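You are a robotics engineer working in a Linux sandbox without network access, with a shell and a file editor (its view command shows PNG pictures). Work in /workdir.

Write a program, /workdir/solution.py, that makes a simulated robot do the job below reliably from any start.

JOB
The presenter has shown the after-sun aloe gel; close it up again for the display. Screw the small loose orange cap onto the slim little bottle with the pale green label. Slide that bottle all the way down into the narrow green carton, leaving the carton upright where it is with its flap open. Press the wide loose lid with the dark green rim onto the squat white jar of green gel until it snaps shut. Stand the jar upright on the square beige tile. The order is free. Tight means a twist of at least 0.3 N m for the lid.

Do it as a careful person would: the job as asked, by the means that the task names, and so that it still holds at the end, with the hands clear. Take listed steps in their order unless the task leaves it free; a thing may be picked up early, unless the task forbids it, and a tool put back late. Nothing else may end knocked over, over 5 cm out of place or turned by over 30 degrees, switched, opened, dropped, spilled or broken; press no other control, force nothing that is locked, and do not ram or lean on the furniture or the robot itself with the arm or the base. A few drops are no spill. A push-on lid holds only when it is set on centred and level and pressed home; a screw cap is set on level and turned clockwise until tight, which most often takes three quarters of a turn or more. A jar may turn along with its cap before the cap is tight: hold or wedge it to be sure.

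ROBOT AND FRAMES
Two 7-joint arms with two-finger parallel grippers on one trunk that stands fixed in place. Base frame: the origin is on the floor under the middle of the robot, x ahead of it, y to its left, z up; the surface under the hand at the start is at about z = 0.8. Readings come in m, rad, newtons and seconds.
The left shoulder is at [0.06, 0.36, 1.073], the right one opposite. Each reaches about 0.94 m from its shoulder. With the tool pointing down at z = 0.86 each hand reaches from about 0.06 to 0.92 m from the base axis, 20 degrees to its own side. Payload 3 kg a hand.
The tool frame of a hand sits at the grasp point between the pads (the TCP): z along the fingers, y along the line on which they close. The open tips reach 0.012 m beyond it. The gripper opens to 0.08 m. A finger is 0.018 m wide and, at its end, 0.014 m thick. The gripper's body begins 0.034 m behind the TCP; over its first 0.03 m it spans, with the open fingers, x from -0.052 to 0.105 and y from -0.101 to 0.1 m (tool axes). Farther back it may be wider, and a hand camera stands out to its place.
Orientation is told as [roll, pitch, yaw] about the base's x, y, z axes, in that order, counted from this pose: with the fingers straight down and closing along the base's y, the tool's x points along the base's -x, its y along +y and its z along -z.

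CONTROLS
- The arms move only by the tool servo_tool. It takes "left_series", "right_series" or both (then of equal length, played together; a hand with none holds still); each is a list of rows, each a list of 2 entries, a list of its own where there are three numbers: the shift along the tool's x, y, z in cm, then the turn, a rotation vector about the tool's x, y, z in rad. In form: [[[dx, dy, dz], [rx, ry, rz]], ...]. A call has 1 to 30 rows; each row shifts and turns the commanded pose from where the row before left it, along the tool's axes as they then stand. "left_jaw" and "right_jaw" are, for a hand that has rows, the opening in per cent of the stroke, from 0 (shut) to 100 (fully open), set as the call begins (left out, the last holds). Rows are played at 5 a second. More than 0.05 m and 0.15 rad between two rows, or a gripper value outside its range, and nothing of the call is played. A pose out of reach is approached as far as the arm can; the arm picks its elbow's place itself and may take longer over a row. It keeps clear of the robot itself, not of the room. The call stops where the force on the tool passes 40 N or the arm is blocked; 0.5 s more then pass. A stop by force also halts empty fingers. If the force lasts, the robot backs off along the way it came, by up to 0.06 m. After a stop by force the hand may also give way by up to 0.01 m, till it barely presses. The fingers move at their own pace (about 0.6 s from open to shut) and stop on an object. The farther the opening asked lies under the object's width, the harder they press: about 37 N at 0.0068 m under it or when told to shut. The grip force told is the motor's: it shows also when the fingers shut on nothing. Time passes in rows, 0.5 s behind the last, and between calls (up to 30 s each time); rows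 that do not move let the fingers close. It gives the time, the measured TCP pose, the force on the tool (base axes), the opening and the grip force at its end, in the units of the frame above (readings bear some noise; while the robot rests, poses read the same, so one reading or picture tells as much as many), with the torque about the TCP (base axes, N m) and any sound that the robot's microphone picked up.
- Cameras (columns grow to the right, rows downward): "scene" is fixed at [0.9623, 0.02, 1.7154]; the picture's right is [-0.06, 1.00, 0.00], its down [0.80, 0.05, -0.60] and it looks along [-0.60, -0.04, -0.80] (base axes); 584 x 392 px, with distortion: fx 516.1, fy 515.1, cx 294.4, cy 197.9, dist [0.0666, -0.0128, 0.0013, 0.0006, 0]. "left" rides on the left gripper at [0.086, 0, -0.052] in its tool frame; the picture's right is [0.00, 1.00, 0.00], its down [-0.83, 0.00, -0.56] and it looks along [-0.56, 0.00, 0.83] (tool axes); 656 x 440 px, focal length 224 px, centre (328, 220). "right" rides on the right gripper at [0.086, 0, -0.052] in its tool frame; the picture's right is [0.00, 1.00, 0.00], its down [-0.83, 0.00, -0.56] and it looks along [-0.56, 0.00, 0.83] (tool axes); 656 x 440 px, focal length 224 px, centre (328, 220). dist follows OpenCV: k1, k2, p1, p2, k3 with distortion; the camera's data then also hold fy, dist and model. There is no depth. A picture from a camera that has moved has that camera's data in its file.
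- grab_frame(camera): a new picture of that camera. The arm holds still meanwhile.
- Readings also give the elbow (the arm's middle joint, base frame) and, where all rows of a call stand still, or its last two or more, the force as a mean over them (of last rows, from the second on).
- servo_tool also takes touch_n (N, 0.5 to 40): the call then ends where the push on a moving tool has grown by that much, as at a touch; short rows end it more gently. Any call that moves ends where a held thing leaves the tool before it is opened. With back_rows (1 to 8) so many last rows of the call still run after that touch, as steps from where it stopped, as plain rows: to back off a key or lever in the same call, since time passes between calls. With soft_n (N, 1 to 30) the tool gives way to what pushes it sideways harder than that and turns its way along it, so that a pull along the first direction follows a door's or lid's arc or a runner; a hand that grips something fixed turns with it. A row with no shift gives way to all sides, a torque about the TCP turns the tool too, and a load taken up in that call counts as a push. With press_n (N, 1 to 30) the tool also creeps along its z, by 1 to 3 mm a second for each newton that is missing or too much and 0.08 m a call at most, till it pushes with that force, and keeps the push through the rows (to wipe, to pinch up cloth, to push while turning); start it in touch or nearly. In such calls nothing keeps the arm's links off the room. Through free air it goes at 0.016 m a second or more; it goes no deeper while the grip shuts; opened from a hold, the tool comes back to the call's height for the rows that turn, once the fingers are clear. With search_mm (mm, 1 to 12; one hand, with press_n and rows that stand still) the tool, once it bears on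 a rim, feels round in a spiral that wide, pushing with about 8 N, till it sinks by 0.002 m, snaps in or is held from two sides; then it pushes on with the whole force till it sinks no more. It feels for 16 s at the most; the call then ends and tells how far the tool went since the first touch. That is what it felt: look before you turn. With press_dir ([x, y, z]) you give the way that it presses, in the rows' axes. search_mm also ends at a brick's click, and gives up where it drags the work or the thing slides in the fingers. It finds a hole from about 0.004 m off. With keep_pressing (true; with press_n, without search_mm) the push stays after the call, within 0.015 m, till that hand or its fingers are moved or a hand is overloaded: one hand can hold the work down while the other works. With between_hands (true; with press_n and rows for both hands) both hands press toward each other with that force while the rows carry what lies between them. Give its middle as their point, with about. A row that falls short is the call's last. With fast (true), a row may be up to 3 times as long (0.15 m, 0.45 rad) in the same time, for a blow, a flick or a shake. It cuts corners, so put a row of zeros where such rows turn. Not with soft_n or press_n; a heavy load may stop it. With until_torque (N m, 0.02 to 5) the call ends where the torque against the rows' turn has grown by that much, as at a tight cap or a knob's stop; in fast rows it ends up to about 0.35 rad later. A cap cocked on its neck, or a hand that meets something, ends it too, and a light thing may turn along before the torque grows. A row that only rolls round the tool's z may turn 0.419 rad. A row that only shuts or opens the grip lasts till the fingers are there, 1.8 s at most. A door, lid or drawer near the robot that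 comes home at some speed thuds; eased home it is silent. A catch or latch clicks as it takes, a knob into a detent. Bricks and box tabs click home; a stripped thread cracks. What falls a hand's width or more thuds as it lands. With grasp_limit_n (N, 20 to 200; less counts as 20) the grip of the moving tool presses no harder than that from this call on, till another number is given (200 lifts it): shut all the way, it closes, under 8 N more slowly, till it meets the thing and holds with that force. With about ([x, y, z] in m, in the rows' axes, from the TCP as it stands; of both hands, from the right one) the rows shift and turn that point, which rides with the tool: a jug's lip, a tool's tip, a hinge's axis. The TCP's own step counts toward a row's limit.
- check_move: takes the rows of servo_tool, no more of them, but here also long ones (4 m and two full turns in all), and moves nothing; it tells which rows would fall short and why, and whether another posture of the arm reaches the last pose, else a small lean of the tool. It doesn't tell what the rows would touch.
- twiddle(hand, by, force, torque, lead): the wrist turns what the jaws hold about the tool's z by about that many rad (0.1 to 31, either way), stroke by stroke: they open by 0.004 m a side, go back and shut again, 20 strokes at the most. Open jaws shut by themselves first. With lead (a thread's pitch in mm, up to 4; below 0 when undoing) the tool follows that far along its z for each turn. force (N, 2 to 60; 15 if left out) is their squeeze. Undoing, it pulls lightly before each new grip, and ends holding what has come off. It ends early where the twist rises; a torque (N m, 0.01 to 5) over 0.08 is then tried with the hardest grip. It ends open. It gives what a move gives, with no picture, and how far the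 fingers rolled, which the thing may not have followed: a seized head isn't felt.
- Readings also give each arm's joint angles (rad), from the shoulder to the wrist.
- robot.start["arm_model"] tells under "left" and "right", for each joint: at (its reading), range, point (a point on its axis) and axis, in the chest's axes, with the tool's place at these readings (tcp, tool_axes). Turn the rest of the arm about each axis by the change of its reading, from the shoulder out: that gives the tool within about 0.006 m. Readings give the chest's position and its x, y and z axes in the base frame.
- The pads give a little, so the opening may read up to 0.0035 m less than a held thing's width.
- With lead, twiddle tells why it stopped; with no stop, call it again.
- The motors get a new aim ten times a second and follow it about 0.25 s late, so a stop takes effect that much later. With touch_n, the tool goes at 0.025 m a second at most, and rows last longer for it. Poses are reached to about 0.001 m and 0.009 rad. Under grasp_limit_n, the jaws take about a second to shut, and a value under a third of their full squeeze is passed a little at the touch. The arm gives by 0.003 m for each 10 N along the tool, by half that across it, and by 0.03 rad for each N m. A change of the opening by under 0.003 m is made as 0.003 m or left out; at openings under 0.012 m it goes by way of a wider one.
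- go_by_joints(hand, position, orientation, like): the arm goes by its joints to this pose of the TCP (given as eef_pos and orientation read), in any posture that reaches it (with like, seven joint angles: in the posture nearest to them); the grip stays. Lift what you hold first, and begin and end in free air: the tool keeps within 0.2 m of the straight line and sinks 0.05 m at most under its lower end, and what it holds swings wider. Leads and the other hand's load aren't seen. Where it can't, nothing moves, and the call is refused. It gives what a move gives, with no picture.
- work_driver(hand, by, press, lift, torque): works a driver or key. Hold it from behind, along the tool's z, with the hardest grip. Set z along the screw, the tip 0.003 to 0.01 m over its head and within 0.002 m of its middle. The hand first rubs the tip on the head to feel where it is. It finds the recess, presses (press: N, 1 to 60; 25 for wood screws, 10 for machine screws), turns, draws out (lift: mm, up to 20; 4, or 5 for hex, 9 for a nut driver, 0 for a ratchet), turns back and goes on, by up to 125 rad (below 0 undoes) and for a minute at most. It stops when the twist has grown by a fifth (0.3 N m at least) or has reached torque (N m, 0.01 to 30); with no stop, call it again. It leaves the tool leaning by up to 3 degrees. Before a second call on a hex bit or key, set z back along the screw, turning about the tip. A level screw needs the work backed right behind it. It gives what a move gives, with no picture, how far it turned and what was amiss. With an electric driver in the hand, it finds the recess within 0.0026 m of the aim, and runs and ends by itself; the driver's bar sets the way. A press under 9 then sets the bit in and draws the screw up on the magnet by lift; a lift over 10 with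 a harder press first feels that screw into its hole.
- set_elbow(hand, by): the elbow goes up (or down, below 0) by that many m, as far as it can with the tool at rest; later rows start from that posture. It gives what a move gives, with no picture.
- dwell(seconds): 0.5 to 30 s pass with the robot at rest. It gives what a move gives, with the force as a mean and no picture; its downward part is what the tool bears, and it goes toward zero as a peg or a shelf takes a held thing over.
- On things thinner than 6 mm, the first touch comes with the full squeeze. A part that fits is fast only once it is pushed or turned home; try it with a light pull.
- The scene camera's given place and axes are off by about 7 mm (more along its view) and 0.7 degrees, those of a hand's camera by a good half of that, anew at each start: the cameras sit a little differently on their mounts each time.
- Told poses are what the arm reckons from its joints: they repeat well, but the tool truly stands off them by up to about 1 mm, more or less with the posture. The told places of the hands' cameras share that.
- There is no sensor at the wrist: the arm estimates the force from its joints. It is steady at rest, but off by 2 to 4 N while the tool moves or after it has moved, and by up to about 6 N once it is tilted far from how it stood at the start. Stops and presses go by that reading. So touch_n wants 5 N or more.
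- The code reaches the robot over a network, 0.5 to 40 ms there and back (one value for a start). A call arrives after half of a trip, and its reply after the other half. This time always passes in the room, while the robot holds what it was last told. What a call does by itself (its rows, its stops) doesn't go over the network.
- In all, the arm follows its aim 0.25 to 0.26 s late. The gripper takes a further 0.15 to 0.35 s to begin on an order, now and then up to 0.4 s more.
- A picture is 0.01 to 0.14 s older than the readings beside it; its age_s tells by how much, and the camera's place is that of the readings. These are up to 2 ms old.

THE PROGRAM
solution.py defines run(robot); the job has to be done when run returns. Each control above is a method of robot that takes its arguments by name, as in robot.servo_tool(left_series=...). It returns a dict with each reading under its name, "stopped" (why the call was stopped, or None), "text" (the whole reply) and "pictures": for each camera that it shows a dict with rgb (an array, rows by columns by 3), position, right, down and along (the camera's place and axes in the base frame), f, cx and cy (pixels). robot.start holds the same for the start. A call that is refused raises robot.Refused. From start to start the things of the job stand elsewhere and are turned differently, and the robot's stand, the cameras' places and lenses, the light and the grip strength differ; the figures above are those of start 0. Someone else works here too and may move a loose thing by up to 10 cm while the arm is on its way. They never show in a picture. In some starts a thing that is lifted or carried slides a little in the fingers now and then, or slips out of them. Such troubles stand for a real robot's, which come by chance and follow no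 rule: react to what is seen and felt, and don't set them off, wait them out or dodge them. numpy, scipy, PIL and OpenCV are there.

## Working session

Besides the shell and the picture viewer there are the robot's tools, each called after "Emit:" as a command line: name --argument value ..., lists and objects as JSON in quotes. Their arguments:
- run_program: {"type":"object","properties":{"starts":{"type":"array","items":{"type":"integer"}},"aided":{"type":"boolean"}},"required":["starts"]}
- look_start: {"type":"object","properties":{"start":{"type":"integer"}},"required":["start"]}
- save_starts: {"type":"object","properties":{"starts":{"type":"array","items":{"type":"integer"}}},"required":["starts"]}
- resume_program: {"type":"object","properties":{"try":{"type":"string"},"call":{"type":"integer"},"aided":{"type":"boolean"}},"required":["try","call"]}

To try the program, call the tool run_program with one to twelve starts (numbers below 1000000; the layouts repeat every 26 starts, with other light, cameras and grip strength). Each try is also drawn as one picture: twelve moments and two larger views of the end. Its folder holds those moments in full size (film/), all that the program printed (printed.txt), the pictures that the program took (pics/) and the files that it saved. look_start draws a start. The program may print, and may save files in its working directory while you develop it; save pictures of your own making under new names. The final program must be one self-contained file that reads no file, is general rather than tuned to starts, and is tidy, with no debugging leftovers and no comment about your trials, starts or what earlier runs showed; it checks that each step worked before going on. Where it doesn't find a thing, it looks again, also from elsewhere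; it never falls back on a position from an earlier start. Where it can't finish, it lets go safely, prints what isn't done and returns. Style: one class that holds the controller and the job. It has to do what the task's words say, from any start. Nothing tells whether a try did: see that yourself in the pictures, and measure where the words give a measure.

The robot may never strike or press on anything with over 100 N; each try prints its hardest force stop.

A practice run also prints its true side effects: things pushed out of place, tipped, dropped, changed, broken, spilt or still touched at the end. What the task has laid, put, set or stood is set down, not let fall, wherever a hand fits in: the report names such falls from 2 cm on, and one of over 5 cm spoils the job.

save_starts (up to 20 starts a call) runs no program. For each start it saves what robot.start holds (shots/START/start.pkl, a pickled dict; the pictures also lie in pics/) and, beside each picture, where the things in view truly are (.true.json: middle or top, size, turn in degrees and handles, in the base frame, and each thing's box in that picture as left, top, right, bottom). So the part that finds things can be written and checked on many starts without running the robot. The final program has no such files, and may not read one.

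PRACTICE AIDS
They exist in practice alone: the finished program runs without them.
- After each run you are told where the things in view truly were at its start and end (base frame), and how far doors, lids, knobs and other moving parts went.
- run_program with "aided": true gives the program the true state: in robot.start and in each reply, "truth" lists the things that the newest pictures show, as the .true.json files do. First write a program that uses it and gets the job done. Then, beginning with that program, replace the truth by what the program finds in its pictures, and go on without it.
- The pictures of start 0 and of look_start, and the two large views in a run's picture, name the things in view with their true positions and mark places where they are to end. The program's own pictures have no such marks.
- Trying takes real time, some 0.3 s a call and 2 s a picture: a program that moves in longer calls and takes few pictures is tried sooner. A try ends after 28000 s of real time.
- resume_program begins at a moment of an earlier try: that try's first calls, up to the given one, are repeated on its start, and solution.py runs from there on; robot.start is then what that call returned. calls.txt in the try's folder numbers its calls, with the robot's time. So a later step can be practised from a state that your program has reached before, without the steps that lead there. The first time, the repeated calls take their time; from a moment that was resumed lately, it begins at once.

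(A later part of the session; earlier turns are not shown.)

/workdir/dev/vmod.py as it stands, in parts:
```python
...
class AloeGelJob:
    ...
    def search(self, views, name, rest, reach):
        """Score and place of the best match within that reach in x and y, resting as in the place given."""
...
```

View /workdir/dev/v/a.png

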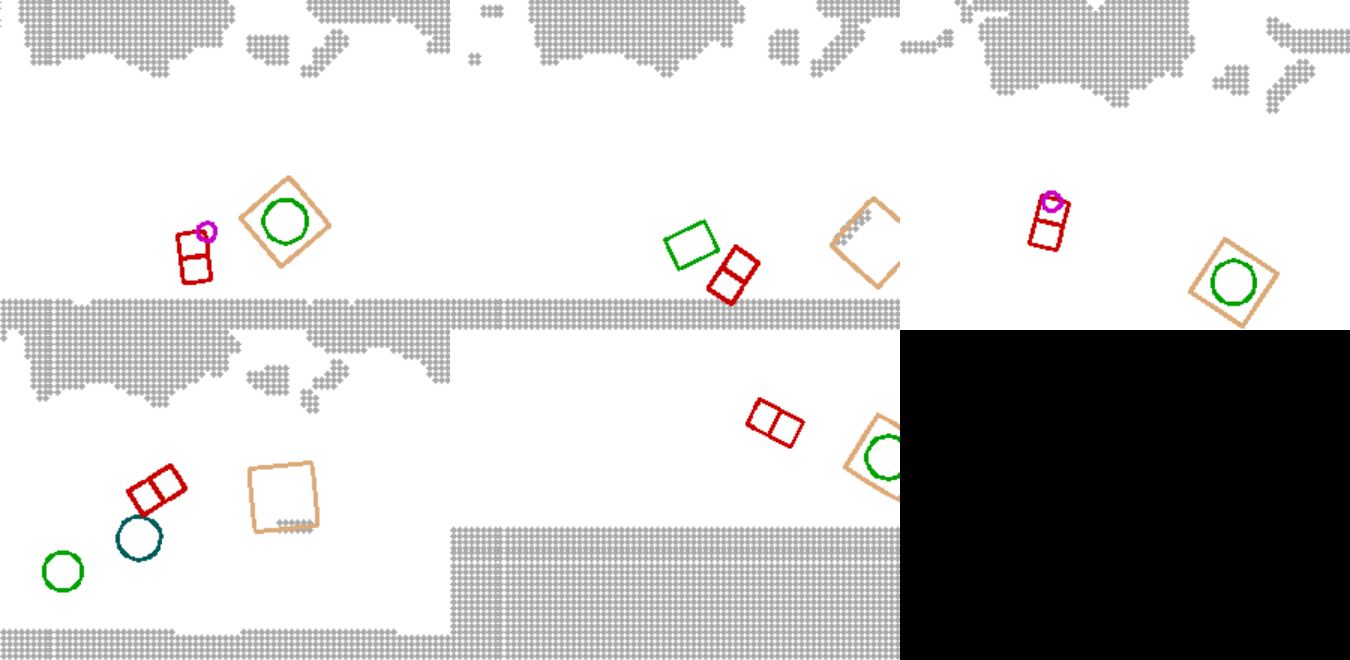

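Emit:
run_program --starts '[2011,2013,2014,2015,2018,2019,2020,2021,2022,2023,2024,2025]' --aided true

```text
start 2011: the program ran to its end; ended at 214 s after 136 calls; force stops 0; side effects: none; picture: runs/020_start2011/film.png
truly, at the start (base frame, m): aloe gel bottle middle [0.53, 0.058, 0.861], turned 23.0 degrees; gel carton top [0.491, 0.218, 0.802], turned -120.0 degrees; aloe gel jar middle [0.57, 0.13, 0.825], turned 96.0 degrees; swatch tile middle [0.549, -0.299, 0.806], turned 112.0 degrees; gel carton tuck flap middle [0.541, 0.189, 0.95], turned to 19.5 degrees (shut 0.0, open 80.0); gel carton lid middle [0.526, 0.198, 0.94], turned to 170.0 degrees (shut 0.0, open 170.0); pink shuttlecock middle [0.718, -0.116, 0.821], turned -41.0 degrees; blue shuttlecock middle [0.705, -0.218, 0.821], turned 25.0 degrees; lid middle [0.6, -0.04, 0.805], turned -90.0 degrees; face mask box lid middle [0.954, -0.055, 1.005], turned to -0.0 degrees (shut 0.0, open 170.0); gel carton middle [0.491, 0.218, 0.868], turned -120.0 degrees; face mask sachet middle [0.798, 0.01, 0.807]; face mask sachet middle [0.8, 0.01, 0.802]; face mask box middle [0.954, -0.055, 0.902], turned -89.0 degrees; diving mask middle [0.767, -0.385, 0.85], turned -90.0 degrees; face mask sachet middle [0.762, 0.085, 0.804]
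truly, at the end (base frame, m): aloe gel bottle middle [0.492, 0.219, 0.863], turned -154.0 degrees; gel carton top [0.491, 0.218, 0.802], turned -120.0 degrees; aloe gel jar middle [0.551, -0.299, 0.837], turned 69.0 degrees; swatch tile middle [0.549, -0.299, 0.806], turned 112.0 degrees; water mist bottle trigger middle [0.53, -0.619, 0.98], turned to -0.0 degrees (shut 0.0, open 20.0); water mist bottle middle [0.53, -0.65, 0.912], turned -90.0 degrees; makeup brush middle [0.37, -0.58, 0.816], turned -70.0 degrees
truly, parts that move: gel carton tuck flap turns from 0 (shut) to 80 (open) degrees: 19.5 at the start, 19.5 to 19.5 on the way, 19.5 at the end; gel carton lid turns from 0 (shut) to 170 (open) degrees: 170 at the start, 170 to 170 on the way, 170 at the end; face mask box lid turns from 0 (shut) to 170 (open) degrees: -0 at the start, -0 to -0 on the way, -0 at the end; water mist bottle trigger turns from 0 (shut) to 20 (open) degrees: -0 at the start, -0 to -0 on the way, -0 at the end

start 2013: the program ran to its end; ended at 223 s after 138 calls; force stops 0; side effects: none; picture: runs/020_start2013/film.png
truly, at the start (base frame, m): aloe gel bottle middle [0.454, 0.102, 0.861], turned 104.0 degrees; gel carton top [0.413, 0.043, 0.802], turned -74.0 degrees; aloe gel jar middle [0.532, 0.264, 0.825], turned 165.0 degrees; swatch tile middle [0.342, -0.066, 0.806], turned -174.0 degrees; gel carton tuck flap middle [0.469, 0.058, 0.95], turned to 19.5 degrees (shut 0.0, open 80.0); gel carton lid middle [0.452, 0.054, 0.94], turned to 170.0 degrees (shut 0.0, open 170.0); gel carton middle [0.413, 0.043, 0.868], turned -74.0 degrees; lid middle [0.38, 0.28, 0.808], turned -90.0 degrees; lid middle [0.55, -0.04, 0.805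], turned -90.0 degrees; pink shuttlecock middle [0.668, -0.116, 0.821], turned -41.0 degrees; blue shuttlecock middle [0.655, -0.218, 0.821], turned 25.0 degrees; face mask sachet middle [0.712, 0.085, 0.804]; blue badminton racket middle [0.761, 0.334, 0.814], turned 110.0 degrees; face mask sachet middle [0.748, 0.01, 0.807]; face mask sachet middle [0.75, 0.01, 0.802]; face mask sachet middle [0.72, 0.202, 0.802]
truly, at the end (base frame, m): aloe gel bottle middle [0.414, 0.044, 0.863], turned 56.0 degrees; gel carton top [0.413, 0.043, 0.802], turned -74.0 degrees; aloe gel jar middle [0.343, -0.065, 0.837], turned 122.0 degrees; swatch tile middle [0.342, -0.066, 0.806], turned -174.0 degrees; water mist bottle trigger middle [0.48, -0.619, 0.98], turned to -0.0 degrees (shut 0.0, open 20.0); water mist bottle middle [0.48, -0.65, 0.912], turned -90.0 degrees; makeup brush middle [0.32, -0.58, 0.816], turned -70.0 degrees
truly, parts that move: gel carton tuck flap turns from 0 (shut) to 80 (open) degrees: 19.5 at the start, 19.5 to 19.5 on the way, 19.5 at the end; gel carton lid turns from 0 (shut) to 170 (open) degrees: 170 at the start, 170 to 170 on the way, 170 at the end; water mist bottle trigger turns from 0 (shut) to 20 (open) degrees: -0 at the start, -0 to -0 on the way, -0 at the end; body mask box lid turns from 0 (shut) to 170 (open) degrees: -0 at the start, -0 to -0 on the way, -0 at the end; face mask box lid turns from 0 (shut) to 170 (open) degrees: -0 at the start, -0 to -0 on the way, -0 at the end

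start 2014: the program ran to its end; ended at 178 s after 109 calls; force stops 0; side effects: none; picture: runs/020_start2014/film.png
truly, at the start (base frame, m): aloe gel bottle middle [0.384, 0.022, 0.861], turned 108.0 degrees; gel carton top [0.454, -0.28, 0.802], turned 162.0 degrees; aloe gel jar middle [0.491, 0.257, 0.825], turned -87.0 degrees; swatch tile middle [0.314, -0.265, 0.806], turned 139.0 degrees; gel carton lid middle [0.441, -0.318, 0.94], turned to 170.0 degrees (shut 0.0, open 170.0); gel carton tuck flap middle [0.436, -0.335, 0.95], turned to 19.5 degrees (shut 0.0, open 80.0); blue shuttlecock middle [0.655, -0.268, 0.821], turned 25.0 degrees; blue badminton racket middle [0.761, 0.284, 0.814], turned 110.0 degrees; gel carton middle [0.454, -0.28, 0.868], turned 162.0 degrees; pink shuttlecock middle [0.668, -0.166, 0.821], turned -41.0 degrees; diving mask middle [0.717, -0.435, 0.85], turned -90.0 degrees; face mask sachet middle [0.72, 0.152, 0.802]; face mask box lid middle [0.904, -0.105, 1.005], turned to -0.0 degrees (shut 0.0, open 170.0); face mask sachet middle [0.785, 0.122, 0.814]; snorkel middle [0.736, -0.446, 0.824], turned -90.0 degrees; lid middle [0.38, 0.23, 0.808], turned -90.0 degrees
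truly, at the end (base frame, m): gel carton top [0.454, -0.28, 0.802], turned 161.0 degrees; aloe gel jar middle [0.317, -0.265, 0.837], turned -111.0 degrees; swatch tile middle [0.314, -0.265, 0.806], turned 139.0 degrees; water mist bottle trigger middle [0.48, -0.669, 0.98], turned to -0.0 degrees (shut 0.0, open 20.0); gel carton tuck flap middle [0.436, -0.335, 0.95], turned to 19.6 degrees (shut 0.0, open 80.0); gel carton lid middle [0.441, -0.318, 0.94], turned to 170.0 degrees (shut 0.0, open 170.0); water mist bottle middle [0.48, -0.7, 0.912], turned -90.0 degrees; makeup brush middle [0.32, -0.63, 0.816], turned -70.0 degrees; lid middle [0.457, -0.281, 0.919], turned -139.0 degrees; lid middle [0.317, -0.265, 0.86], turned -85.0 degrees
truly, parts that move: gel carton lid turns from 0 (shut) to 170 (open) degrees: 170 at the start, 170 to 170 on the way, 170 at the end; gel carton tuck flap turns from 0 (shut) to 80 (open) degrees: 19.5 at the start, 19.5 to 19.6 on the way, 19.6 at the end; face mask box lid turns from 0 (shut) to 170 (open) degrees: -0 at the start, -0 to -0 on the way, -0 at the end; body mask box lid turns from 0 (shut) to 170 (open) degrees: -0 at the start, -0 to -0 on the way, -0 at the end; water mist bottle trigger turns from 0 (shut) to 20 (open) degrees: -0 at the start, -0 to -0 on the way, -0 at the end

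start 2015: the program ran to its end; ended at 199 s after 125 calls; force stops 0; side effects: none; picture: runs/020_start2015/film.png
truly, at the start (base frame, m): aloe gel bottle middle [0.47, 0.097, 0.861], turned -54.0 degrees; gel carton top [0.538, -0.196, 0.802], turned 169.0 degrees; aloe gel jar middle [0.503, 0.308, 0.825], turned -173.0 degrees; swatch tile middle [0.451, -0.355, 0.806], turned -60.0 degrees; gel carton lid middle [0.531, -0.236, 0.94], turned to 170.0 degrees (shut 0.0, open 170.0); gel carton tuck flap middle [0.527, -0.253, 0.95], turned to 19.5 degrees (shut 0.0, open 80.0); gel carton middle [0.538, -0.196, 0.868], turned 169.0 degrees; blue shuttlecock middle [0.655, -0.218, 0.821], turned 25.0 degrees; pink shuttlecock middle [0.668, -0.116, 0.821], turned -41.0 degrees; lid middle [0.55, -0.04, 0.805], turned -90.0 degrees; lid middle [0.38, 0.28, 0.808], turned -90.0 degrees; face mask sachet middle [0.72, 0.202, 0.802]; diving mask middle [0.717, -0.386, 0.85], turned -90.0 degrees; blue badminton racket middle [0.761, 0.334, 0.814], turned 110.0 degrees; face mask sachet middle [0.748, 0.01, 0.807]; face mask sachet middle [0.75, 0.01, 0.802]
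truly, at the end (base frame, m): gel carton top [0.537, -0.197, 0.802], turned 171.0 degrees; aloe gel jar middle [0.449, -0.357, 0.837], turned 134.0 degrees; swatch tile middle [0.451, -0.355, 0.806], turned -60.0 degrees; water mist bottle trigger middle [0.48, -0.619, 0.98], turned to -0.0 degrees (shut 0.0, open 20.0); water mist bottle middle [0.48, -0.65, 0.912], turned -90.0 degrees; makeup brush middle [0.32, -0.58, 0.816], turned -70.0 degrees; lid middle [0.449, -0.357, 0.86], turned -111.0 degrees; gel carton tuck flap middle [0.528, -0.254, 0.95], turned to 19.6 degrees (shut 0.0, open 80.0)
truly, parts that move: gel carton lid turns from 0 (shut) to 170 (open) degrees: 170 at the start, 170 to 170 on the way, 170 at the end; gel carton tuck flap turns from 0 (shut) to 80 (open) degrees: 19.5 at the start, 19.5 to 19.6 on the way, 19.6 at the end; body mask box lid turns from 0 (shut) to 170 (open) degrees: -0 at the start, -0 to -0 on the way, -0 at the end; face mask box lid turns from 0 (shut) to 170 (open) degrees: -0 at the start, -0 to -0 on the way, -0 at the end; water mist bottle trigger turns from 0 (shut) to 20 (open) degrees: -0 at the start, -0 to -0 on the way, -0 at the end

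start 2018: the program ran to its end; ended at 172 s after 107 calls; force stops 0; side effects: none; picture: runs/020_start2018/film.png
truly, at the start (base frame, m): aloe gel bottle middle [0.57, 0.237, 0.861], turned -164.0 degrees; gel carton top [0.396, 0.043, 0.802], turned 97.0 degrees; aloe gel jar middle [0.405, 0.241, 0.825], turned -55.0 degrees; swatch tile middle [0.435, -0.113, 0.806], turned -140.0 degrees; pink shuttlecock middle [0.718, -0.066, 0.821], turned -41.0 degrees; lid middle [0.6, 0.01, 0.805], turned -90.0 degrees; blue shuttlecock middle [0.705, -0.168, 0.821], turned 25.0 degrees; lid middle [0.43, 0.33, 0.808], turned -90.0 degrees; gel carton lid middle [0.356, 0.038, 0.94], turned to 170.0 degrees (shut 0.0, open 170.0); face mask sachet middle [0.798, 0.06, 0.807]; gel carton middle [0.396, 0.043, 0.868], turned 97.0 degrees; face mask sachet middle [0.8, 0.06, 0.802]; gel carton tuck flap middle [0.339, 0.036, 0.95], turned to 19.5 degrees (shut 0.0, open 80.0); face mask box lid middle [0.954, -0.005, 1.005], turned to -0.0 degrees (shut 0.0, open 170.0); face mask sachet middle [0.762, 0.135, 0.804]; face mask box middle [0.954, -0.005, 0.902], turned -89.0 degrees
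truly, at the end (base frame, m): aloe gel bottle middle [0.395, 0.042, 0.863], turned 32.0 degrees; gel carton top [0.396, 0.043, 0.802], turned 96.0 degrees; aloe gel jar middle [0.435, -0.111, 0.837], turned -81.0 degrees; swatch tile middle [0.435, -0.113, 0.806], turned -140.0 degrees; water mist bottle trigger middle [0.53, -0.569, 0.98], turned to -0.0 degrees (shut 0.0, open 20.0); water mist bottle middle [0.53, -0.6, 0.912], turned -90.0 degrees; makeup brush middle [0.37, -0.53, 0.816], turned -70.0 degrees
truly, parts that move: gel carton lid turns from 0 (shut) to 170 (open) degrees: 170 at the start, 170 to 170 on the way, 170 at the end; gel carton tuck flap turns from 0 (shut) to 80 (open) degrees: 19.5 at the start, 19.5 to 19.6 on the way, 19.6 at the end; face mask box lid turns from 0 (shut) to 170 (open) degrees: -0 at the start, -0 to -0 on the way, -0 at the end; body mask box lid turns from 0 (shut) to 170 (open) degrees: -0 at the start, -0 to -0 on the way, -0 at the end; water mist bottle trigger turns from 0 (shut) to 20 (open) degrees: -0 at the start, -0 to -0 on the way, -0 at the end

start 2019: the program ran to its end; ended at 1095 s after 726 calls; force stops 0; side effects: none; picture: runs/020_start2019/film.png
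truly, at the start (base frame, m): aloe gel bottle middle [0.571, 0.298, 0.861], turned 33.0 degrees; gel carton top [0.41, 0.174, 0.802], turned 147.0 degrees; aloe gel jar middle [0.468, 0.026, 0.825], turned -135.0 degrees; swatch tile middle [0.468, -0.302, 0.806], turned 174.0 degrees; gel carton lid middle [0.388, 0.14, 0.94], turned to 170.0 degrees (shut 0.0, open 170.0); lid middle [0.48, 0.28, 0.808], turned -90.0 degrees; gel carton middle [0.41, 0.174, 0.868], turned 147.0 degrees; lid middle [0.65, -0.04, 0.805], turned -90.0 degrees; blue shuttlecock middle [0.755, -0.218, 0.821], turned 25.0 degrees; pink shuttlecock middle [0.768, -0.116, 0.821], turned -41.0 degrees; face mask sachet middle [0.82, 0.202, 0.802]; blue badminton racket middle [0.861, 0.334, 0.814], turned 110.0 degrees; face mask sachet middle [0.812, 0.085, 0.804]; diving mask middle [0.817, -0.385, 0.85], turned -90.0 degrees
truly, at the end (base frame, m): aloe gel bottle middle [0.601, 0.059, 0.861], turned 108.0 degrees; gel carton top [0.41, 0.174, 0.802], turned 147.0 degrees; aloe gel jar middle [0.471, -0.301, 0.837], turned 130.0 degrees; swatch tile middle [0.468, -0.302, 0.806], turned 175.0 degrees; water mist bottle trigger middle [0.58, -0.619, 0.98], turned to -0.0 degrees (shut 0.0, open 20.0); makeup brush middle [0.42, -0.58, 0.816], turned -70.0 degrees; water mist bottle middle [0.58, -0.65, 0.912], turned -90.0 degrees; lid middle [0.471, -0.301, 0.86], turned -141.0 degrees
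truly, parts that move: gel carton lid turns from 0 (shut) to 170 (open) degrees: 170 at the start, 170 to 170 on the way, 170 at the end; gel carton tuck flap turns from 0 (shut) to 80 (open) degrees: 19.5 at the start, 19.5 to 19.5 on the way, 19.5 at the end; water mist bottle trigger turns from 0 (shut) to 20 (open) degrees: -0 at the start, -0 to -0 on the way, -0 at the end; body mask box lid turns from 0 (shut) to 170 (open) degrees: -0 at the start, -0 to -0 on the way, -0 at the end; face mask box lid turns from 0 (shut) to 170 (open) degrees: -0 at the start, -0 to -0 on the way, -0 at the end
Setback: the cap does not get tight
Setback: the cap does not get tight
Setback: the cap does not get tight
Setback: the cap does not get tight
Setback: the cap does not get tight
Setback: the cap does not get tight
Setback: the cap does not get tight
Setback: the cap does not get tight
Setback: the cap does not get tight
Setback: the cap does not get tight
Not done: the bottle is not capped and in its carton

start 2020: the program ran to its end; ended at 212 s after 133 calls; force stops 0; side effects: none; picture: runs/020_start2020/film.png
truly, at the start (base frame, m): aloe gel bottle middle [0.406, 0.239, 0.861], turned -47.0 degrees; gel carton top [0.471, -0.08, 0.802], turned 40.0 degrees; aloe gel jar middle [0.504, 0.169, 0.825], turned -172.0 degrees; swatch tile middle [0.539, -0.232, 0.806], turned 170.0 degrees; gel carton lid middle [0.445, -0.049, 0.94], turned to 170.0 degrees (shut 0.0, open 170.0); gel carton tuck flap middle [0.434, -0.036, 0.95], turned to 19.5 degrees (shut 0.0, open 80.0); gel carton middle [0.471, -0.08, 0.868], turned 40.0 degrees; lid middle [0.48, 0.23, 0.808], turned -90.0 degrees; lid middle [0.65, -0.09, 0.805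], turned -90.0 degrees; pink shuttlecock middle [0.768, -0.166, 0.821], turned -41.0 degrees; blue shuttlecock middle [0.755, -0.268, 0.821], turned 25.0 degrees; blue badminton racket middle [0.861, 0.284, 0.814], turned 110.0 degrees; face mask sachet middle [0.82, 0.152, 0.802]; red badminton racket middle [0.907, 0.457, 0.81], turned -86.0 degrees
truly, at the end (base frame, m): aloe gel bottle middle [0.471, -0.08, 0.863], turned 118.0 degrees; gel carton top [0.471, -0.08, 0.802], turned 40.0 degrees; aloe gel jar middle [0.539, -0.231, 0.837], turned 180.0 degrees; swatch tile middle [0.539, -0.232, 0.806], turned 170.0 degrees; water mist bottle trigger middle [0.58, -0.669, 0.98], turned to -0.0 degrees (shut 0.0, open 20.0); makeup brush middle [0.42, -0.63, 0.816], turned -70.0 degrees; water mist bottle middle [0.58, -0.7, 0.912], turned -90.0 degrees
truly, parts that move: gel carton lid turns from 0 (shut) to 170 (open) degrees: 170 at the start, 170 to 170 on the way, 170 at the end; gel carton tuck flap turns from 0 (shut) to 80 (open) degrees: 19.5 at the start, 19.5 to 19.5 on the way, 19.5 at the end; water mist bottle trigger turns from 0 (shut) to 20 (open) degrees: -0 at the start, -0 to -0 on the way, -0 at the end; face mask box lid turns from 0 (shut) to 170 (open) degrees: -0 at the start, -0 to -0 on the way, -0 at the end

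start 2021: the program ran to its end; ended at 187 s after 116 calls; force stops 0; side effects: none; picture: runs/020_start2021/film.png
truly, at the start (base frame, m): aloe gel bottle middle [0.38, 0.249, 0.861], turned -119.0 degrees; gel carton top [0.367, -0.052, 0.802], turned -24.0 degrees; aloe gel jar middle [0.483, -0.034, 0.825], turned -152.0 degrees; swatch tile middle [0.493, -0.269, 0.806], turned 52.0 degrees; gel carton lid middle [0.384, -0.015, 0.94], turned to 170.0 degrees (shut 0.0, open 170.0); gel carton tuck flap middle [0.391, 0.0, 0.95], turned to 19.5 degrees (shut 0.0, open 80.0); gel carton middle [0.367, -0.052, 0.868], turned -24.0 degrees; lid middle [0.6, -0.09, 0.805], turned -90.0 degrees; lid middle [0.43, 0.23, 0.808], turned -90.0 degrees; pink shuttlecock middle [0.718, -0.166, 0.821], turned -41.0 degrees; blue shuttlecock middle [0.705, -0.268, 0.821], turned 25.0 degrees; blue badminton racket middle [0.811, 0.284, 0.814], turned 110.0 degrees; face mask sachet middle [0.77, 0.152, 0.802]; face mask sachet middle [0.798, -0.04, 0.807]; face mask sachet middle [0.8, -0.04, 0.802]; face mask sachet middle [0.762, 0.035, 0.804]
truly, at the end (base frame, m): gel carton top [0.367, -0.052, 0.802], turned -24.0 degrees; aloe gel jar middle [0.494, -0.269, 0.837], turned 72.0 degrees; swatch tile middle [0.493, -0.269, 0.806], turned 52.0 degrees; water mist bottle trigger middle [0.53, -0.669, 0.98], turned to -0.0 degrees (shut 0.0, open 20.0); water mist bottle middle [0.53, -0.7, 0.912], turned -90.0 degrees; makeup brush middle [0.37, -0.63, 0.816], turned -70.0 degrees
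truly, parts that move: gel carton lid turns from 0 (shut) to 170 (open) degrees: 170 at the start, 170 to 170 on the way, 170 at the end; gel carton tuck flap turns from 0 (shut) to 80 (open) degrees: 19.5 at the start, 19.5 to 19.6 on the way, 19.6 at the end; body mask box lid turns from 0 (shut) to 170 (open) degrees: -0 at the start, -0 to -0 on the way, -0 at the end; face mask box lid turns from 0 (shut) to 170 (open) degrees: -0 at the start, -0 to -0 on the way, -0 at the end; water mist bottle trigger turns from 0 (shut) to 20 (open) degrees: -0 at the start, -0 to -0 on the way, -0 at the end

start 2022: the program ran to its end; ended at 198 s after 121 calls; force stops 0; side effects: none; picture: runs/020_start2022/film.png
truly, at the start (base frame, m): aloe gel bottle middle [0.342, 0.391, 0.861], turned -175.0 degrees; gel carton top [0.526, 0.121, 0.802], turned -148.0 degrees; aloe gel jar middle [0.403, 0.224, 0.825], turned -100.0 degrees; swatch tile middle [0.528, -0.107, 0.806], turned -85.0 degrees; gel carton tuck flap middle [0.556, 0.072, 0.95], turned to 19.5 degrees (shut 0.0, open 80.0); gel carton lid middle [0.547, 0.087, 0.94], turned to 170.0 degrees (shut 0.0, open 170.0); gel carton middle [0.526, 0.121, 0.868], turned -148.0 degrees; lid middle [0.43, 0.33, 0.808], turned -90.0 degrees; lid middle [0.6, 0.01, 0.805], turned -90.0 degrees; pink shuttlecock middle [0.718, -0.066, 0.821], turned -41.0 degrees; blue badminton racket middle [0.811, 0.384, 0.814], turned 110.0 degrees
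truly, at the end (base frame, m): aloe gel bottle middle [0.519, 0.12, 0.863], turned -10.0 degrees; gel carton top [0.526, 0.121, 0.802], turned -148.0 degrees; aloe gel jar middle [0.525, -0.107, 0.837], turned -171.0 degrees; swatch tile middle [0.528, -0.107, 0.806], turned -85.0 degrees; water mist bottle trigger middle [0.53, -0.569, 0.98], turned to -0.0 degrees (shut 0.0, open 20.0); water mist bottle middle [0.53, -0.6, 0.912], turned -90.0 degrees; makeup brush middle [0.37, -0.53, 0.816], turned -70.0 degrees
truly, parts that move: gel carton tuck flap turns from 0 (shut) to 80 (open) degrees: 19.5 at the start, 19.5 to 19.5 on the way, 19.5 at the end; gel carton lid turns from 0 (shut) to 170 (open) degrees: 170 at the start, 170 to 170 on the way, 170 at the end; body mask box lid turns from 0 (shut) to 170 (open) degrees: -0 at the start, -0 to -0 on the way, -0 at the end; water mist bottle trigger turns from 0 (shut) to 20 (open) degrees: -0 at the start, -0 to -0 on the way, -0 at the end; face mask box lid turns from 0 (shut) to 170 (open) degrees: -0 at the start, -0 to -0 on the way, -0 at the end

start 2023: the program ran to its end; ended at 171 s after 103 calls; force stops 0; side effects: none; picture: runs/020_start2023/film.png
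truly, at the start (base frame, m): aloe gel bottle middle [0.475, 0.329, 0.861], turned -43.0 degrees; gel carton top [0.36, -0.119, 0.802], turned 56.0 degrees; aloe gel jar middle [0.393, 0.058, 0.825], turned 143.0 degrees; swatch tile middle [0.394, -0.346, 0.806], turned 138.0 degrees; lid middle [0.43, 0.23, 0.808], turned -90.0 degrees; gel carton lid middle [0.326, -0.097, 0.94], turned to 170.0 degrees (shut 0.0, open 170.0); gel carton middle [0.36, -0.119, 0.868], turned 56.0 degrees; lid middle [0.6, -0.09, 0.805], turned -90.0 degrees; blue shuttlecock middle [0.705, -0.268, 0.821], turned 25.0 degrees; pink shuttlecock middle [0.718, -0.166, 0.821], turned -41.0 degrees; face mask sachet middle [0.77, 0.152, 0.802]; blue badminton racket middle [0.811, 0.284, 0.814], turned 110.0 degrees; face mask sachet middle [0.762, 0.035, 0.804]; face mask sachet middle [0.798, -0.04, 0.807]; diving mask middle [0.766, -0.436, 0.85], turned -90.0 degrees; face mask sachet middle [0.8, -0.04, 0.802]
truly, at the end (base frame, m): gel carton top [0.36, -0.119, 0.802], turned 57.0 degrees; aloe gel jar middle [0.397, -0.345, 0.837], turned 114.0 degrees; swatch tile middle [0.394, -0.346, 0.806], turned 138.0 degrees; water mist bottle trigger middle [0.53, -0.669, 0.98], turned to -0.0 degrees (shut 0.0, open 20.0); water mist bottle middle [0.53, -0.7, 0.912], turned -90.0 degrees; makeup brush middle [0.37, -0.63, 0.816], turned -70.0 degrees; lid middle [0.397, -0.345, 0.86], turned -95.0 degrees
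truly, parts that move: gel carton lid turns from 0 (shut) to 170 (open) degrees: 170 at the start, 170 to 170 on the way, 170 at the end; body mask box lid turns from 0 (shut) to 170 (open) degrees: -0 at the start, -0 to -0 on the way, -0 at the end; face mask box lid turns from 0 (shut) to 170 (open) degrees: -0 at the start, -0 to -0 on the way, -0 at the end; gel carton tuck flap turns from 0 (shut) to 80 (open) degrees: 19.5 at the start, 19.5 to 19.5 on the way, 19.5 at the end; water mist bottle trigger turns from 0 (shut) to 20 (open) degrees: -0 at the start, -0 to -0 on the way, -0 at the end

start 2024: the program ran to its end; ended at 195 s after 120 calls; force stops 0; side effects: none; picture: runs/020_start2024/film.png
truly, at the start (base frame, m): aloe gel bottle middle [0.526, 0.077, 0.861], turned -53.0 degrees; gel carton top [0.433, 0.073, 0.802], turned -166.0 degrees; aloe gel jar middle [0.543, 0.182, 0.825], turned 93.0 degrees; swatch tile middle [0.522, -0.346, 0.806], turned -21.0 degrees; lid middle [0.48, 0.28, 0.808], turned -90.0 degrees; gel carton tuck flap middle [0.447, 0.017, 0.95], turned to 19.5 degrees (shut 0.0, open 80.0); gel carton lid middle [0.443, 0.034, 0.94], turned to 170.0 degrees (shut 0.0, open 170.0); blue badminton racket middle [0.861, 0.334, 0.814], turned 110.0 degrees; gel carton middle [0.433, 0.073, 0.868], turned -166.0 degrees; face mask sachet middle [0.82, 0.202, 0.802]; lid middle [0.65, -0.04, 0.805], turned -90.0 degrees; blue shuttlecock middle [0.755, -0.218, 0.821], turned 25.0 degrees; face mask sachet middle [0.885, 0.172, 0.814]; face mask sachet middle [0.812, 0.085, 0.804]; red badminton racket middle [0.907, 0.507, 0.81], turned -86.0 degrees; pink shuttlecock middle [0.768, -0.116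, 0.821], turned -41.0 degrees
truly, at the end (base frame, m): aloe gel bottle middle [0.434, 0.074, 0.863], turned 82.0 degrees; gel carton top [0.433, 0.073, 0.802], turned -166.0 degrees; aloe gel jar middle [0.523, -0.349, 0.837], turned 25.0 degrees; swatch tile middle [0.522, -0.346, 0.806], turned -21.0 degrees; water mist bottle trigger middle [0.58, -0.619, 0.98], turned to -0.0 degrees (shut 0.0, open 20.0); makeup brush middle [0.42, -0.58, 0.816], turned -70.0 degrees; water mist bottle middle [0.58, -0.65, 0.912], turned -90.0 degrees; lid middle [0.523, -0.349, 0.86], turned -107.0 degrees
truly, parts that move: gel carton tuck flap turns from 0 (shut) to 80 (open) degrees: 19.5 at the start, 19.5 to 19.5 on the way, 19.5 at the end; gel carton lid turns from 0 (shut) to 170 (open) degrees: 170 at the start, 170 to 170 on the way, 170 at the end; water mist bottle trigger turns from 0 (shut) to 20 (open) degrees: -0 at the start, -0 to -0 on the way, -0 at the end; body mask box lid turns from 0 (shut) to 170 (open) degrees: -0 at the start, -0 to -0 on the way, -0 at the end; face mask box lid turns from 0 (shut) to 170 (open) degrees: -0 at the start, -0 to -0 on the way, -0 at the end

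start 2025: the program ran to its end; ended at 199 s after 131 calls; force stops 0; side effects: none; picture: runs/020_start2025/film.png
truly, at the start (base frame, m): aloe gel bottle middle [0.587, 0.379, 0.861], turned 61.0 degrees; gel carton top [0.547, -0.111, 0.802], turned -85.0 degrees; aloe gel jar middle [0.5, 0.322, 0.825], turned -79.0 degrees; swatch tile middle [0.413, 0.011, 0.806], turned -66.0 degrees; gel carton tuck flap middle [0.604, -0.105, 0.95], turned to 19.5 degrees (shut 0.0, open 80.0); gel carton lid middle [0.587, -0.107, 0.94], turned to 170.0 degrees (shut 0.0, open 170.0); gel carton middle [0.547, -0.111, 0.868], turned -85.0 degrees; lid middle [0.6, 0.01, 0.805], turned -90.0 degrees; pink shuttlecock middle [0.718, -0.066, 0.821], turned -41.0 degrees; face mask sachet middle [0.798, 0.06, 0.807]; blue shuttlecock middle [0.705, -0.168, 0.821], turned 25.0 degrees; face mask sachet middle [0.8, 0.06, 0.802]; face mask sachet middle [0.762, 0.135, 0.804]; face mask box lid middle [0.954, -0.005, 1.005], turned to -0.0 degrees (shut 0.0, open 170.0); lid middle [0.43, 0.33, 0.808], turned -90.0 degrees; body mask box lid middle [0.954, 0.174, 1.005], turned to -0.0 degrees (shut 0.0, open 170.0)
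truly, at the end (base frame, m): gel carton top [0.547, -0.111, 0.802], turned -85.0 degrees; aloe gel jar middle [0.411, 0.009, 0.837], turned -109.0 degrees; swatch tile middle [0.413, 0.011, 0.806], turned -66.0 degrees; water mist bottle trigger middle [0.53, -0.569, 0.98], turned to -0.0 degrees (shut 0.0, open 20.0); water mist bottle middle [0.53, -0.6, 0.912], turned -90.0 degrees; makeup brush middle [0.37, -0.53, 0.816], turned -70.0 degrees
truly, parts that move: gel carton tuck flap turns from 0 (shut) to 80 (open) degrees: 19.5 at the start, 19.5 to 19.6 on the way, 19.6 at the end; gel carton lid turns from 0 (shut) to 170 (open) degrees: 170 at the start, 170 to 170 on the way, 170 at the end; face mask box lid turns from 0 (shut) to 170 (open) degrees: -0 at the start, -0 to -0 on the way, -0 at the end; body mask box lid turns from 0 (shut) to 170 (open) degrees: -0 at the start, -0 to -0 on the way, -0 at the end; water mist bottle trigger turns from 0 (shut) to 20 (open) degrees: -0 at the start, -0 to -0 on the way, -0 at the end
```

```bash
cd /workdir/dev && for r in /workdir/runs/020* /workdir/runs/018*; do echo -n "${r: -4} $(grep -m1 'twist' $r/out.txt | grep -o ' g[0-9.]*') : "; grep "twist" $r/out.txt | head -26 | sed 's/.*Tz\([^ ]*\) .*/\1/' | tr '\n' ' '; echo; done; grep -B4 -A28 -m1 twist /workdir/runs/020_start2019/out.txt | cut -c1-230
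```

```text
2011  g30.0 : 0.29/-0.37 0.35/-0.46 0.63/-0.73 0.59/-0.89 0.61/-0.83 0.37/-0.8 -0.02/-0.56 
2013  g31.0 : 0.24/0.36 0.3/0.16 0.56/-0.03 0.47/0.05 0.4/0.11 0.58/-0.13 0.1/0.27 
2014  g43.2 : 0.13/-0.27 0.4/-0.39 0.31/-0.29 0.57/-0.47 0.11/0.04 0.38/-0.5 0.51/-0.47 0.01/-0.06 
2015  g28.8 : 0.22/-0.66 0.39/-0.86 0.26/-0.78 0.23/-0.77 0.39/-0.94 0.41/-0.88 0.24/-0.82 0.56/-1.07 0.09/-0.57 
2018  g30.8 : 0.16/0.18 0.59/-0.01 0.44/0.06 0.32/0.1 0.5/-0.02 0.53/0.02 0.14/0.35 
2019  g37.9 : 0.04/0.09 -0.17/0.17 0.32/-0.27 0.39/-0.34 0.38/-0.25 0.36/-0.42 0.22/-0.17 0.29/-0.18 0.32/-0.39 0.26/-0.22 0.2/-0.09 0.29/-0.22 0.23/-0.14 0.31/-0.24 0.3/-0.07 0.27/-0.16 0.35/-0.19 0.26/-0.18 0.14/-0.05 0.4/-0.25 0.17/0.1 -0.16/0.04 0.23/-0.12 0.44/-0.27 0.21/-0.14 0.32/-0.28 
2020  g34.9 : 0.2/-0.09 0.35/-0.29 0.56/-0.47 0.63/-0.46 0.47/-0.43 0.35/-0.45 0.16/0.1 
2021  g34.2 : 0.33/-0.15 0.49/-0.2 0.49/-0.19 0.69/-0.31 0.4/-0.2 0.42/-0.2 0.09/0.13 
2022  g41.4 : 0.15/-0.42 0.17/-0.42 0.54/-0.53 0.13/-0.33 0.45/-0.59 0.3/-0.5 0.51/-0.69 0.18/-0.27 
2023  g38.2 : 0.43/-0.14 0.61/-0.23 0.46/-0.11 0.57/-0.28 0.66/-0.36 0.68/-0.36 0.22/0.01 
2024  g28.0 : 0.3/-0.69 0.55/-0.85 0.65/-0.99 0.39/-0.83 0.57/-1.09 0.32/-0.95 -0.02/-0.62 
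2025  g27.1 : 0.1/-0.73 0.28/-0.9 0.35/-1.01 0.54/-1.02 0.24/-0.92 0.12/-0.87 0.16/-0.77 0.22/-0.84 0.34/-0.68 0.28/-0.78 0.29/-0.74 0.2/-0.91 0.38/-0.83 0.25/-0.89 0.34/-0.87 0.5/-1.08 0.28/-0.9 0.41/-0.77 0.08/-0.48 
2010  g29.4 : 0.37/-0.23 0.46/-0.38 0.4/-0.25 0.66/-0.29 0.59/-0.29 0.47/-0.2 -0.01/0.27 
2011  g30.1 : 0.02/-0.21 0.2/-0.37 0.4/-0.71 0.6/-0.84 0.4/-0.57 0.57/-0.56 0.19/-0.36 
2012  g32.8 : 0.36/-0.08 0.44/-0.25 0.31/-0.23 0.33/-0.1 0.58/-0.35 0.5/-0.33 0.08/0.2 
2013  : 
2014  : 
2015  g29.1 : 0.15/-0.77 0.44/-0.98 0.26/-0.83 0.35/-0.75 0.46/-1.1 0.22/-0.98 0.32/-0.77 0.09/-0.62 
2016  g31.2 : 0.19/-0.23 0.16/-0.33 0.42/-0.53 0.29/-0.63 0.57/-0.82 0.41/-0.79 0.08/-0.36 
2017  g29.6 : 0.18/-0.52 0.43/-0.49 0.5/-0.64 0.46/-0.56 0.49/-0.5 0.53/-0.58 0.15/-0.07 
42 t77 pack_bottle/tighten_cap r [0.6007,-0.051,1.1802][0.023,-1.45,1.546] F[-1.1,-0.6,5.0] Tz0.17/-0.13 o0.0799 g0.0 ('E',[0.2821,-0.575,1.1769],[2.1,-1.28,-1.41,2.16,0.12,0.44,-1.4])   bottle[0.6,0.1,1.041]y-126t1
43 t79 pack_bottle/tighten_cap r [0.6007,0.0293,1.0305][0.002,-1.454,1.569] F[-0.1,-0.5,3.7] Tz0.28/-0.05 o0.0799 g0.0 ('E',[0.34,-0.5262,1.0989],[2.35,-1.47,-1.65,2.12,0.04,0.24,-1.6])   bottle[0.6,0.099,1.041]y-126t1
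44 t80 pack_bottle/tighten_cap r [0.6002,0.1005,1.0304][0.004,-1.452,1.569] F[-1.1,0.0,2.9] Tz0.22/-0.07 o0.0799 g0.1 ('E',[0.367,-0.4682,1.097],[2.55,-1.47,-1.66,2.0,0.04,0.17,-1.58])   
45 t82 tighten_cap/jaws r [0.6,0.1006,1.0303][-0.005,-1.452,1.578] F[-1.0,0.2,3.0] Tz0.32/-0.06 o0.0284 g37.8 ('E',[0.367,-0.4679,1.0959],[2.55,-1.48,-1.66,2.0,0.04,0.17,-1.58])   bottle[0.6,0.1,1.041]y-126t1
46 t83 twist/screw l [0.6003,0.0997,1.1033][-0.005,0.003,0.614] F[0.1,-1.4,-0.6] Tz0.04/0.09 o0.0224 g37.9    bottle[0.6,0.099,1.041]y-128t0 cap[0.601,0.1,1.098]y-69t0
47 t84 twist/screw l [0.6,0.1001,1.1036][-0.005,0.0,0.447] F[0.4,-1.3,-1.2] Tz-0.17/0.17 o0.0224 g37.9    bottle[0.6,0.1,1.042]y-134t0 cap[0.6,0.1,1.098]y-79t0
48 t85 twist/screw l [0.6002,0.1001,1.1035][-0.007,0.002,0.294] F[0.8,-0.8,-1.6] Tz0.32/-0.27 o0.0224 g38.2    bottle[0.601,0.1,1.042]y-134t0 cap[0.601,0.1,1.098]y-87t0
49 t86 twist/screw l [0.6001,0.0999,1.1032][-0.005,0.004,0.131] F[0.3,0.1,-2.1] Tz0.39/-0.34 o0.0224 g38.0    bottle[0.6,0.1,1.041]y-135t0 cap[0.601,0.1,1.098]y-94t0
50 t87 twist/screw l [0.6,0.1004,1.1031][-0.004,0.003,-0.031] F[0.7,0.8,-2.6] Tz0.38/-0.25 o0.0224 g38.3    bottle[0.6,0.1,1.041]y-139t0 cap[0.601,0.1,1.098]y-101t0
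51 t88 twist/screw l [0.5994,0.1003,1.1033][0.0,0.002,-0.185] F[0.5,1.7,-2.6] Tz0.36/-0.42 o0.0224 g37.8    bottle[0.6,0.1,1.042]y-147t0 cap[0.6,0.1,1.098]y-109t0
52 t88 twist/screw l [0.5993,0.1002,1.103][-0.002,0.005,-0.355] F[-0.1,2.1,-1.5] Tz0.22/-0.17 o0.0228 g37.9    
53 t90 twist/screw l [0.6002,0.1002,1.1028][0.0,0.0,-0.513] F[1.1,1.0,-1.4] Tz0.29/-0.18 o0.0224 g38.3    bottle[0.6,0.1,1.041]y-147t0
54 t90 twist/screw l [0.5997,0.1003,1.1032][0.002,0.0,-0.67] F[0.3,2.1,-2.7] Tz0.32/-0.39 o0.0228 g38.4    bottle[0.601,0.1,1.042]y-148t0 cap[0.6,0.1,1.098]y-110t0
55 t91 twist/screw l [0.5997,0.1007,1.1032][0.0,0.0,-0.832] F[0.6,2.4,-4.0] Tz0.26/-0.22 o0.0228 g38.1    bottle[0.6,0.1,1.042]y-147t0 cap[0.6,0.1,1.098]y-109t0
56 t92 twist/screw l [0.6,0.1004,1.1032][0.0,0.005,-0.993] F[0.8,3.2,-2.4] Tz0.2/-0.09 o0.0224 g37.8    
57 t93 twist/screw l [0.6002,0.1001,1.1029][0.0,0.002,-1.152] F[0.9,1.8,-1.6] Tz0.29/-0.22 o0.0228 g38.5    bottle[0.6,0.1,1.041]y-148t0 cap[0.6,0.1,1.098]y-110t0
58 t94 twist/screw l [0.5999,0.1006,1.1029][0.0,0.005,-1.313] F[0.6,0.8,-2.4] Tz0.23/-0.14 o0.0228 g37.8    bottle[0.6,0.1,1.041]y-147t0 cap[0.6,0.1,1.098]y-109t0
59 t95 twist/screw l [0.6001,0.1002,1.1032][0.0,0.0,-1.468] F[1.6,-0.3,-3.8] Tz0.31/-0.24 o0.0224 g37.9    bottle[0.6,0.101,1.042]y-148t0 cap[0.6,0.101,1.098]y-110t0
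60 t96 twist/screw l [0.6003,0.1004,1.1031][0.0,0.003,-1.627] F[2.2,2.1,-2.9] Tz0.3/-0.07 o0.0228 g37.9    bottle[0.6,0.1,1.042]y-148t0 cap[0.6,0.1,1.098]y-110t0
61 t97 twist/screw l [0.6003,0.1005,1.1031][0.0,0.003,-1.793] F[1.9,0.7,-3.0] Tz0.27/-0.16 o0.0228 g38.4    
62 t98 twist/screw l [0.5999,0.1001,1.1031][0.0,0.003,-1.946] F[2.0,0.7,-1.9] Tz0.35/-0.19 o0.0224 g38.1    bottle[0.6,0.101,1.042]y-148t0 cap[0.6,0.101,1.098]y-110t0
63 t99 twist/screw l [0.6002,0.1006,1.103][0.0,0.005,-2.108] F[2.4,2.0,-2.5] Tz0.26/-0.18 o0.0228 g38.5    bottle[0.6,0.1,1.041]y-148t0
64 t100 twist/screw l [0.5993,0.0997,1.1031][0.0,0.005,-2.279] F[-0.2,-0.2,-3.6] Tz0.14/-0.05 o0.0224 g38.2    bottle[0.6,0.101,1.042]y-148t0 cap[0.601,0.101,1.098]y-109t0
65 t101 twist/screw l [0.5992,0.1,1.1027][0.0,0.002,-2.428] F[-0.5,-2.3,-2.5] Tz0.4/-0.25 o0.0224 g37.8    bottle[0.601,0.101,1.041]y-148t1 cap[0.601,0.102,1.098]y-110t1
66 t102 twist/screw l [0.5997,0.1004,1.1033][0.0,0.007,-2.592] F[-0.4,0.9,-3.3] Tz0.17/0.1 o0.0228 g38.2    bottle[0.601,0.101,1.042]y-149t1 cap[0.601,0.101,1.098]y-111t1
67 t103 twist/screw l [0.6002,0.101,1.1031][-0.005,0.007,-2.751] F[-1.2,3.4,-2.4] Tz-0.16/0.04 o0.0228 g37.4    bottle[0.601,0.102,1.042]y-158t0 cap[0.602,0.102,1.098]y-120t0
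68 t104 twist/screw l [0.5999,0.101,1.1032][-0.004,0.002,-2.913] F[-1.4,2.9,-2.3] Tz0.23/-0.12 o0.0228 g37.9    bottle[0.602,0.102,1.042]y-159t0 cap[0.602,0.102,1.098]y-121t0
69 t105 twist/screw l [0.5991,0.1006,1.1032][-0.007,-0.002,-3.063] F[-2.5,2.6,-3.2] Tz0.44/-0.27 o0.0224 g37.8    bottle[0.602,0.101,1.042]y-160t1 cap[0.603,0.101,1.098]y-122t1
70 t107 tighten_cap/jaws r [0.6026,0.0977,1.0307][0.03,-1.465,1.513] F[0.0,0.6,4.8] Tz0.34/-0.26 o0.0799 g0.0 ('E',[0.367,-0.47,1.0919],[2.54,-1.49,-1.65,2.02,0.04,0.13,-1.58])   bottle[0.603,0.1,1.042]y-161t0 cap[0.603,0.1,1.099]
71 t109 pack_bottle/tighten_cap r [0.5995,-0.05,1.1802][0.005,-1.449,1.562] F[-0.1,0.8,2.9] Tz0.28/-0.04 o0.0799 g0.0 ('E',[0.2831,-0.5761,1.173],[2.11,-1.29,-1.41,2.16,0.09,0.43,-1.37])   cap[0.604,0.1,1.098]y-122t0
72 t114 tighten_cap/park r [0.3319,-0.5612,1.1988][0.002,-0.002,0.002] F[0.3,1.7,2.2] Tz0.05/-0.26 o0.0799 g0.2    cap[0.603,0.1,1.098]y-122t0
  # SETBACK RuntimeError: the cap does not get tight
73 t116 let_go l [0.5994,0.0993,1.1537][-0.003,0.002,-3.07] F[0.0,-0.4,-0.7] Tz-0.31/0.04 o0.0224 g38.1    bottle[0.603,0.1,1.092]y-161t0 cap[0.603,0.1,1.148]y-122t0
```

```bash
cd /workdir/dev && cat > tw.py <<'E'
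import re,glob,sys,numpy as np
for r in sorted(sum((glob.glob(f"/workdir/runs/{p}*") for p in sys.argv[1:]),[])):
    L=[l for l in open(r+"/out.txt") if not l.startswith("  #")]
    ks=[k for k,l in enumerate(L) if "twist/screw" in l]
    if not ks: continue
    k0=ks[0]; k1=k0
    while "twist/screw" in L[k1]: k1+=1
    T=lambda l:[float(x) for x in re.search(r"Tz(\S+)/(\S+)",l).groups()]
    hb,lb=T(L[k0-1]); tw=np.array([T(l) for l in L[k0:k1-1]]); g=re.search(r" g([\d.]+)",L[k0]).group(1)
    rel=[];b=c=None
    for l in L[:k1]:
        m=re.search(r"bottle\[[^]]*\]y(-?\d+)",l); b=int(m.group(1)) if m else b
        m=re.search(r"cap\[[^]]*\]y(-?\d+)",l); c=int(m.group(1)) if m else c
        rel.append((c-b)%360 if b is not None and c is not None else None)
    after=T(L[k1])
    print(r[-4:],g,"base L %.2f H %.2f | last4 L %.2f dL %.2f dH %.2f | released L %.2f H %.2f"%(lb,hb,tw[-4:,0].mean(),tw[-4:,0].mean()-lb,hb-tw[-4:,1].mean(),*after),rel[k0-1:k1][:10])
E
python tw.py 020 018 017 016
```

```text
2002 36.7 base L -0.04 H 0.26 | last4 L 0.35 dL 0.39 dH 0.59 | released L -0.03 H 0.10 [215, 206, 198, 195, 195, 188, 187, 187, 187]
2004 44.4 base L 0.08 H 0.22 | last4 L 0.62 dL 0.55 dH 0.62 | released L 0.03 H 0.03 [179, 170, 164, 163, 156, 152, 152, 152]
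2005 36.9 base L -0.02 H 0.63 | last4 L 0.38 dL 0.40 dH 0.49 | released L -0.05 H 0.57 [300, 291, 284, 283, 277, 274, 272, 272]
2006 40.7 base L -0.13 H 0.16 | last4 L 0.46 dL 0.59 dH 0.41 | released L -0.18 H 0.36 [132, 124, 117, 109, 104, 104, 104, 104]
2007 28.2 base L 0.10 H -0.08 | last4 L 0.37 dL 0.27 dH 0.48 | released L 0.00 H -0.22 [345, 337, 334, 328, 325, 325, 325, 324, 325]
2008 33.8 base L -0.09 H -0.36 | last4 L 0.46 dL 0.55 dH 0.23 | released L 0.09 H -0.17 [264, 255, 250, 244, 238, 236, 236, 237]
2010 29.4 base L 0.15 H 0.07 | last4 L 0.53 dL 0.38 dH 0.33 | released L 0.10 H -0.01 [50, 41, 33, 32, 31, 29, 29, 29]
2011 30.1 base L 0.04 H -0.15 | last4 L 0.49 dL 0.45 dH 0.52 | released L 0.14 H -0.18 [110, 101, 93, 84, 81, 81, 81, 81]
2012 32.8 base L 0.09 H 0.26 | last4 L 0.43 dL 0.34 dH 0.51 | released L 0.05 H 0.17 [133, 124, 117, 115, 111, 108, 104, 104]
2015 29.1 base L -0.06 H -0.51 | last4 L 0.34 dL 0.40 dH 0.39 | released L 0.00 H -0.60 [189, 180, 172, 170, 170, 165, 161, 162, 162]
2016 31.2 base L -0.15 H -0.09 | last4 L 0.42 dL 0.57 dH 0.60 | released L -0.08 H -0.25 [231, 225, 217, 212, 212, 209, 204, 204]
2017 29.6 base L -0.18 H -0.27 | last4 L 0.49 dL 0.68 dH 0.30 | released L -0.09 H -0.05 [208, 200, 192, 186, 181, 180, 181, 181]
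2011 30.0 base L 0.16 H -0.05 | last4 L 0.55 dL 0.39 dH 0.76 | released L -0.07 H -0.25 [100, 93, 89, 84, 76, 73, 73, 74]
2013 31.0 base L 0.05 H 0.63 | last4 L 0.50 dL 0.45 dH 0.63 | released L -0.01 H 0.57 [264, 257, 249, 244, 240, 240, 240, 240]
2014 43.2 base L -0.06 H -0.02 | last4 L 0.39 dL 0.45 dH 0.33 | released L -0.23 H 0.23 [343, 334, 326, 323, 321, 316, 315, 315, 315]
2015 28.8 base L -0.13 H -0.42 | last4 L 0.40 dL 0.53 dH 0.51 | released L -0.10 H -0.42 [160, 153, 144, 143, 143, 141, 140, 140, 138, 138]
2018 30.8 base L 0.06 H 0.48 | last4 L 0.45 dL 0.39 dH 0.44 | released L -0.06 H 0.52 [339, 331, 322, 318, 318, 317, 311, 312]
2019 37.9 base L -0.06 H 0.32 | last4 L 0.16 dL 0.22 dH 0.38 | released L 0.34 H -0.26 [66, 59, 55, 47, 41, 38, 38, 38, 38, 38]
2020 34.9 base L 0.24 H 0.13 | last4 L 0.50 dL 0.26 dH 0.58 | released L 0.12 H 0.11 [210, 201, 194, 189, 187, 182, 182, 183]
2021 34.2 base L 0.09 H 0.07 | last4 L 0.50 dL 0.41 dH 0.29 | released L 0.08 H 0.30 [223, 215, 211, 206, 200, 199, 199, 200]
2022 41.4 base L -0.12 H -0.09 | last4 L 0.35 dL 0.47 dH 0.44 | released L -0.12 H 0.05 [8, 0, 354, 346, 341, 341, 340, 341, 341]
2023 38.2 base L 0.07 H 0.10 | last4 L 0.59 dL 0.52 dH 0.38 | released L -0.01 H 0.20 [112, 105, 97, 97, 93, 92, 86, 86]
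2024 28.0 base L 0.07 H -0.45 | last4 L 0.48 dL 0.41 dH 0.52 | released L -0.15 H -0.56 [207, 198, 190, 182, 179, 178, 179, 179]
2025 27.1 base L -0.06 H -0.47 | last4 L 0.38 dL 0.44 dH 0.44 | released L -0.04 H -0.42 [70, 62, 53, 48, 46, 42, 42, 42, 42, 43]
```

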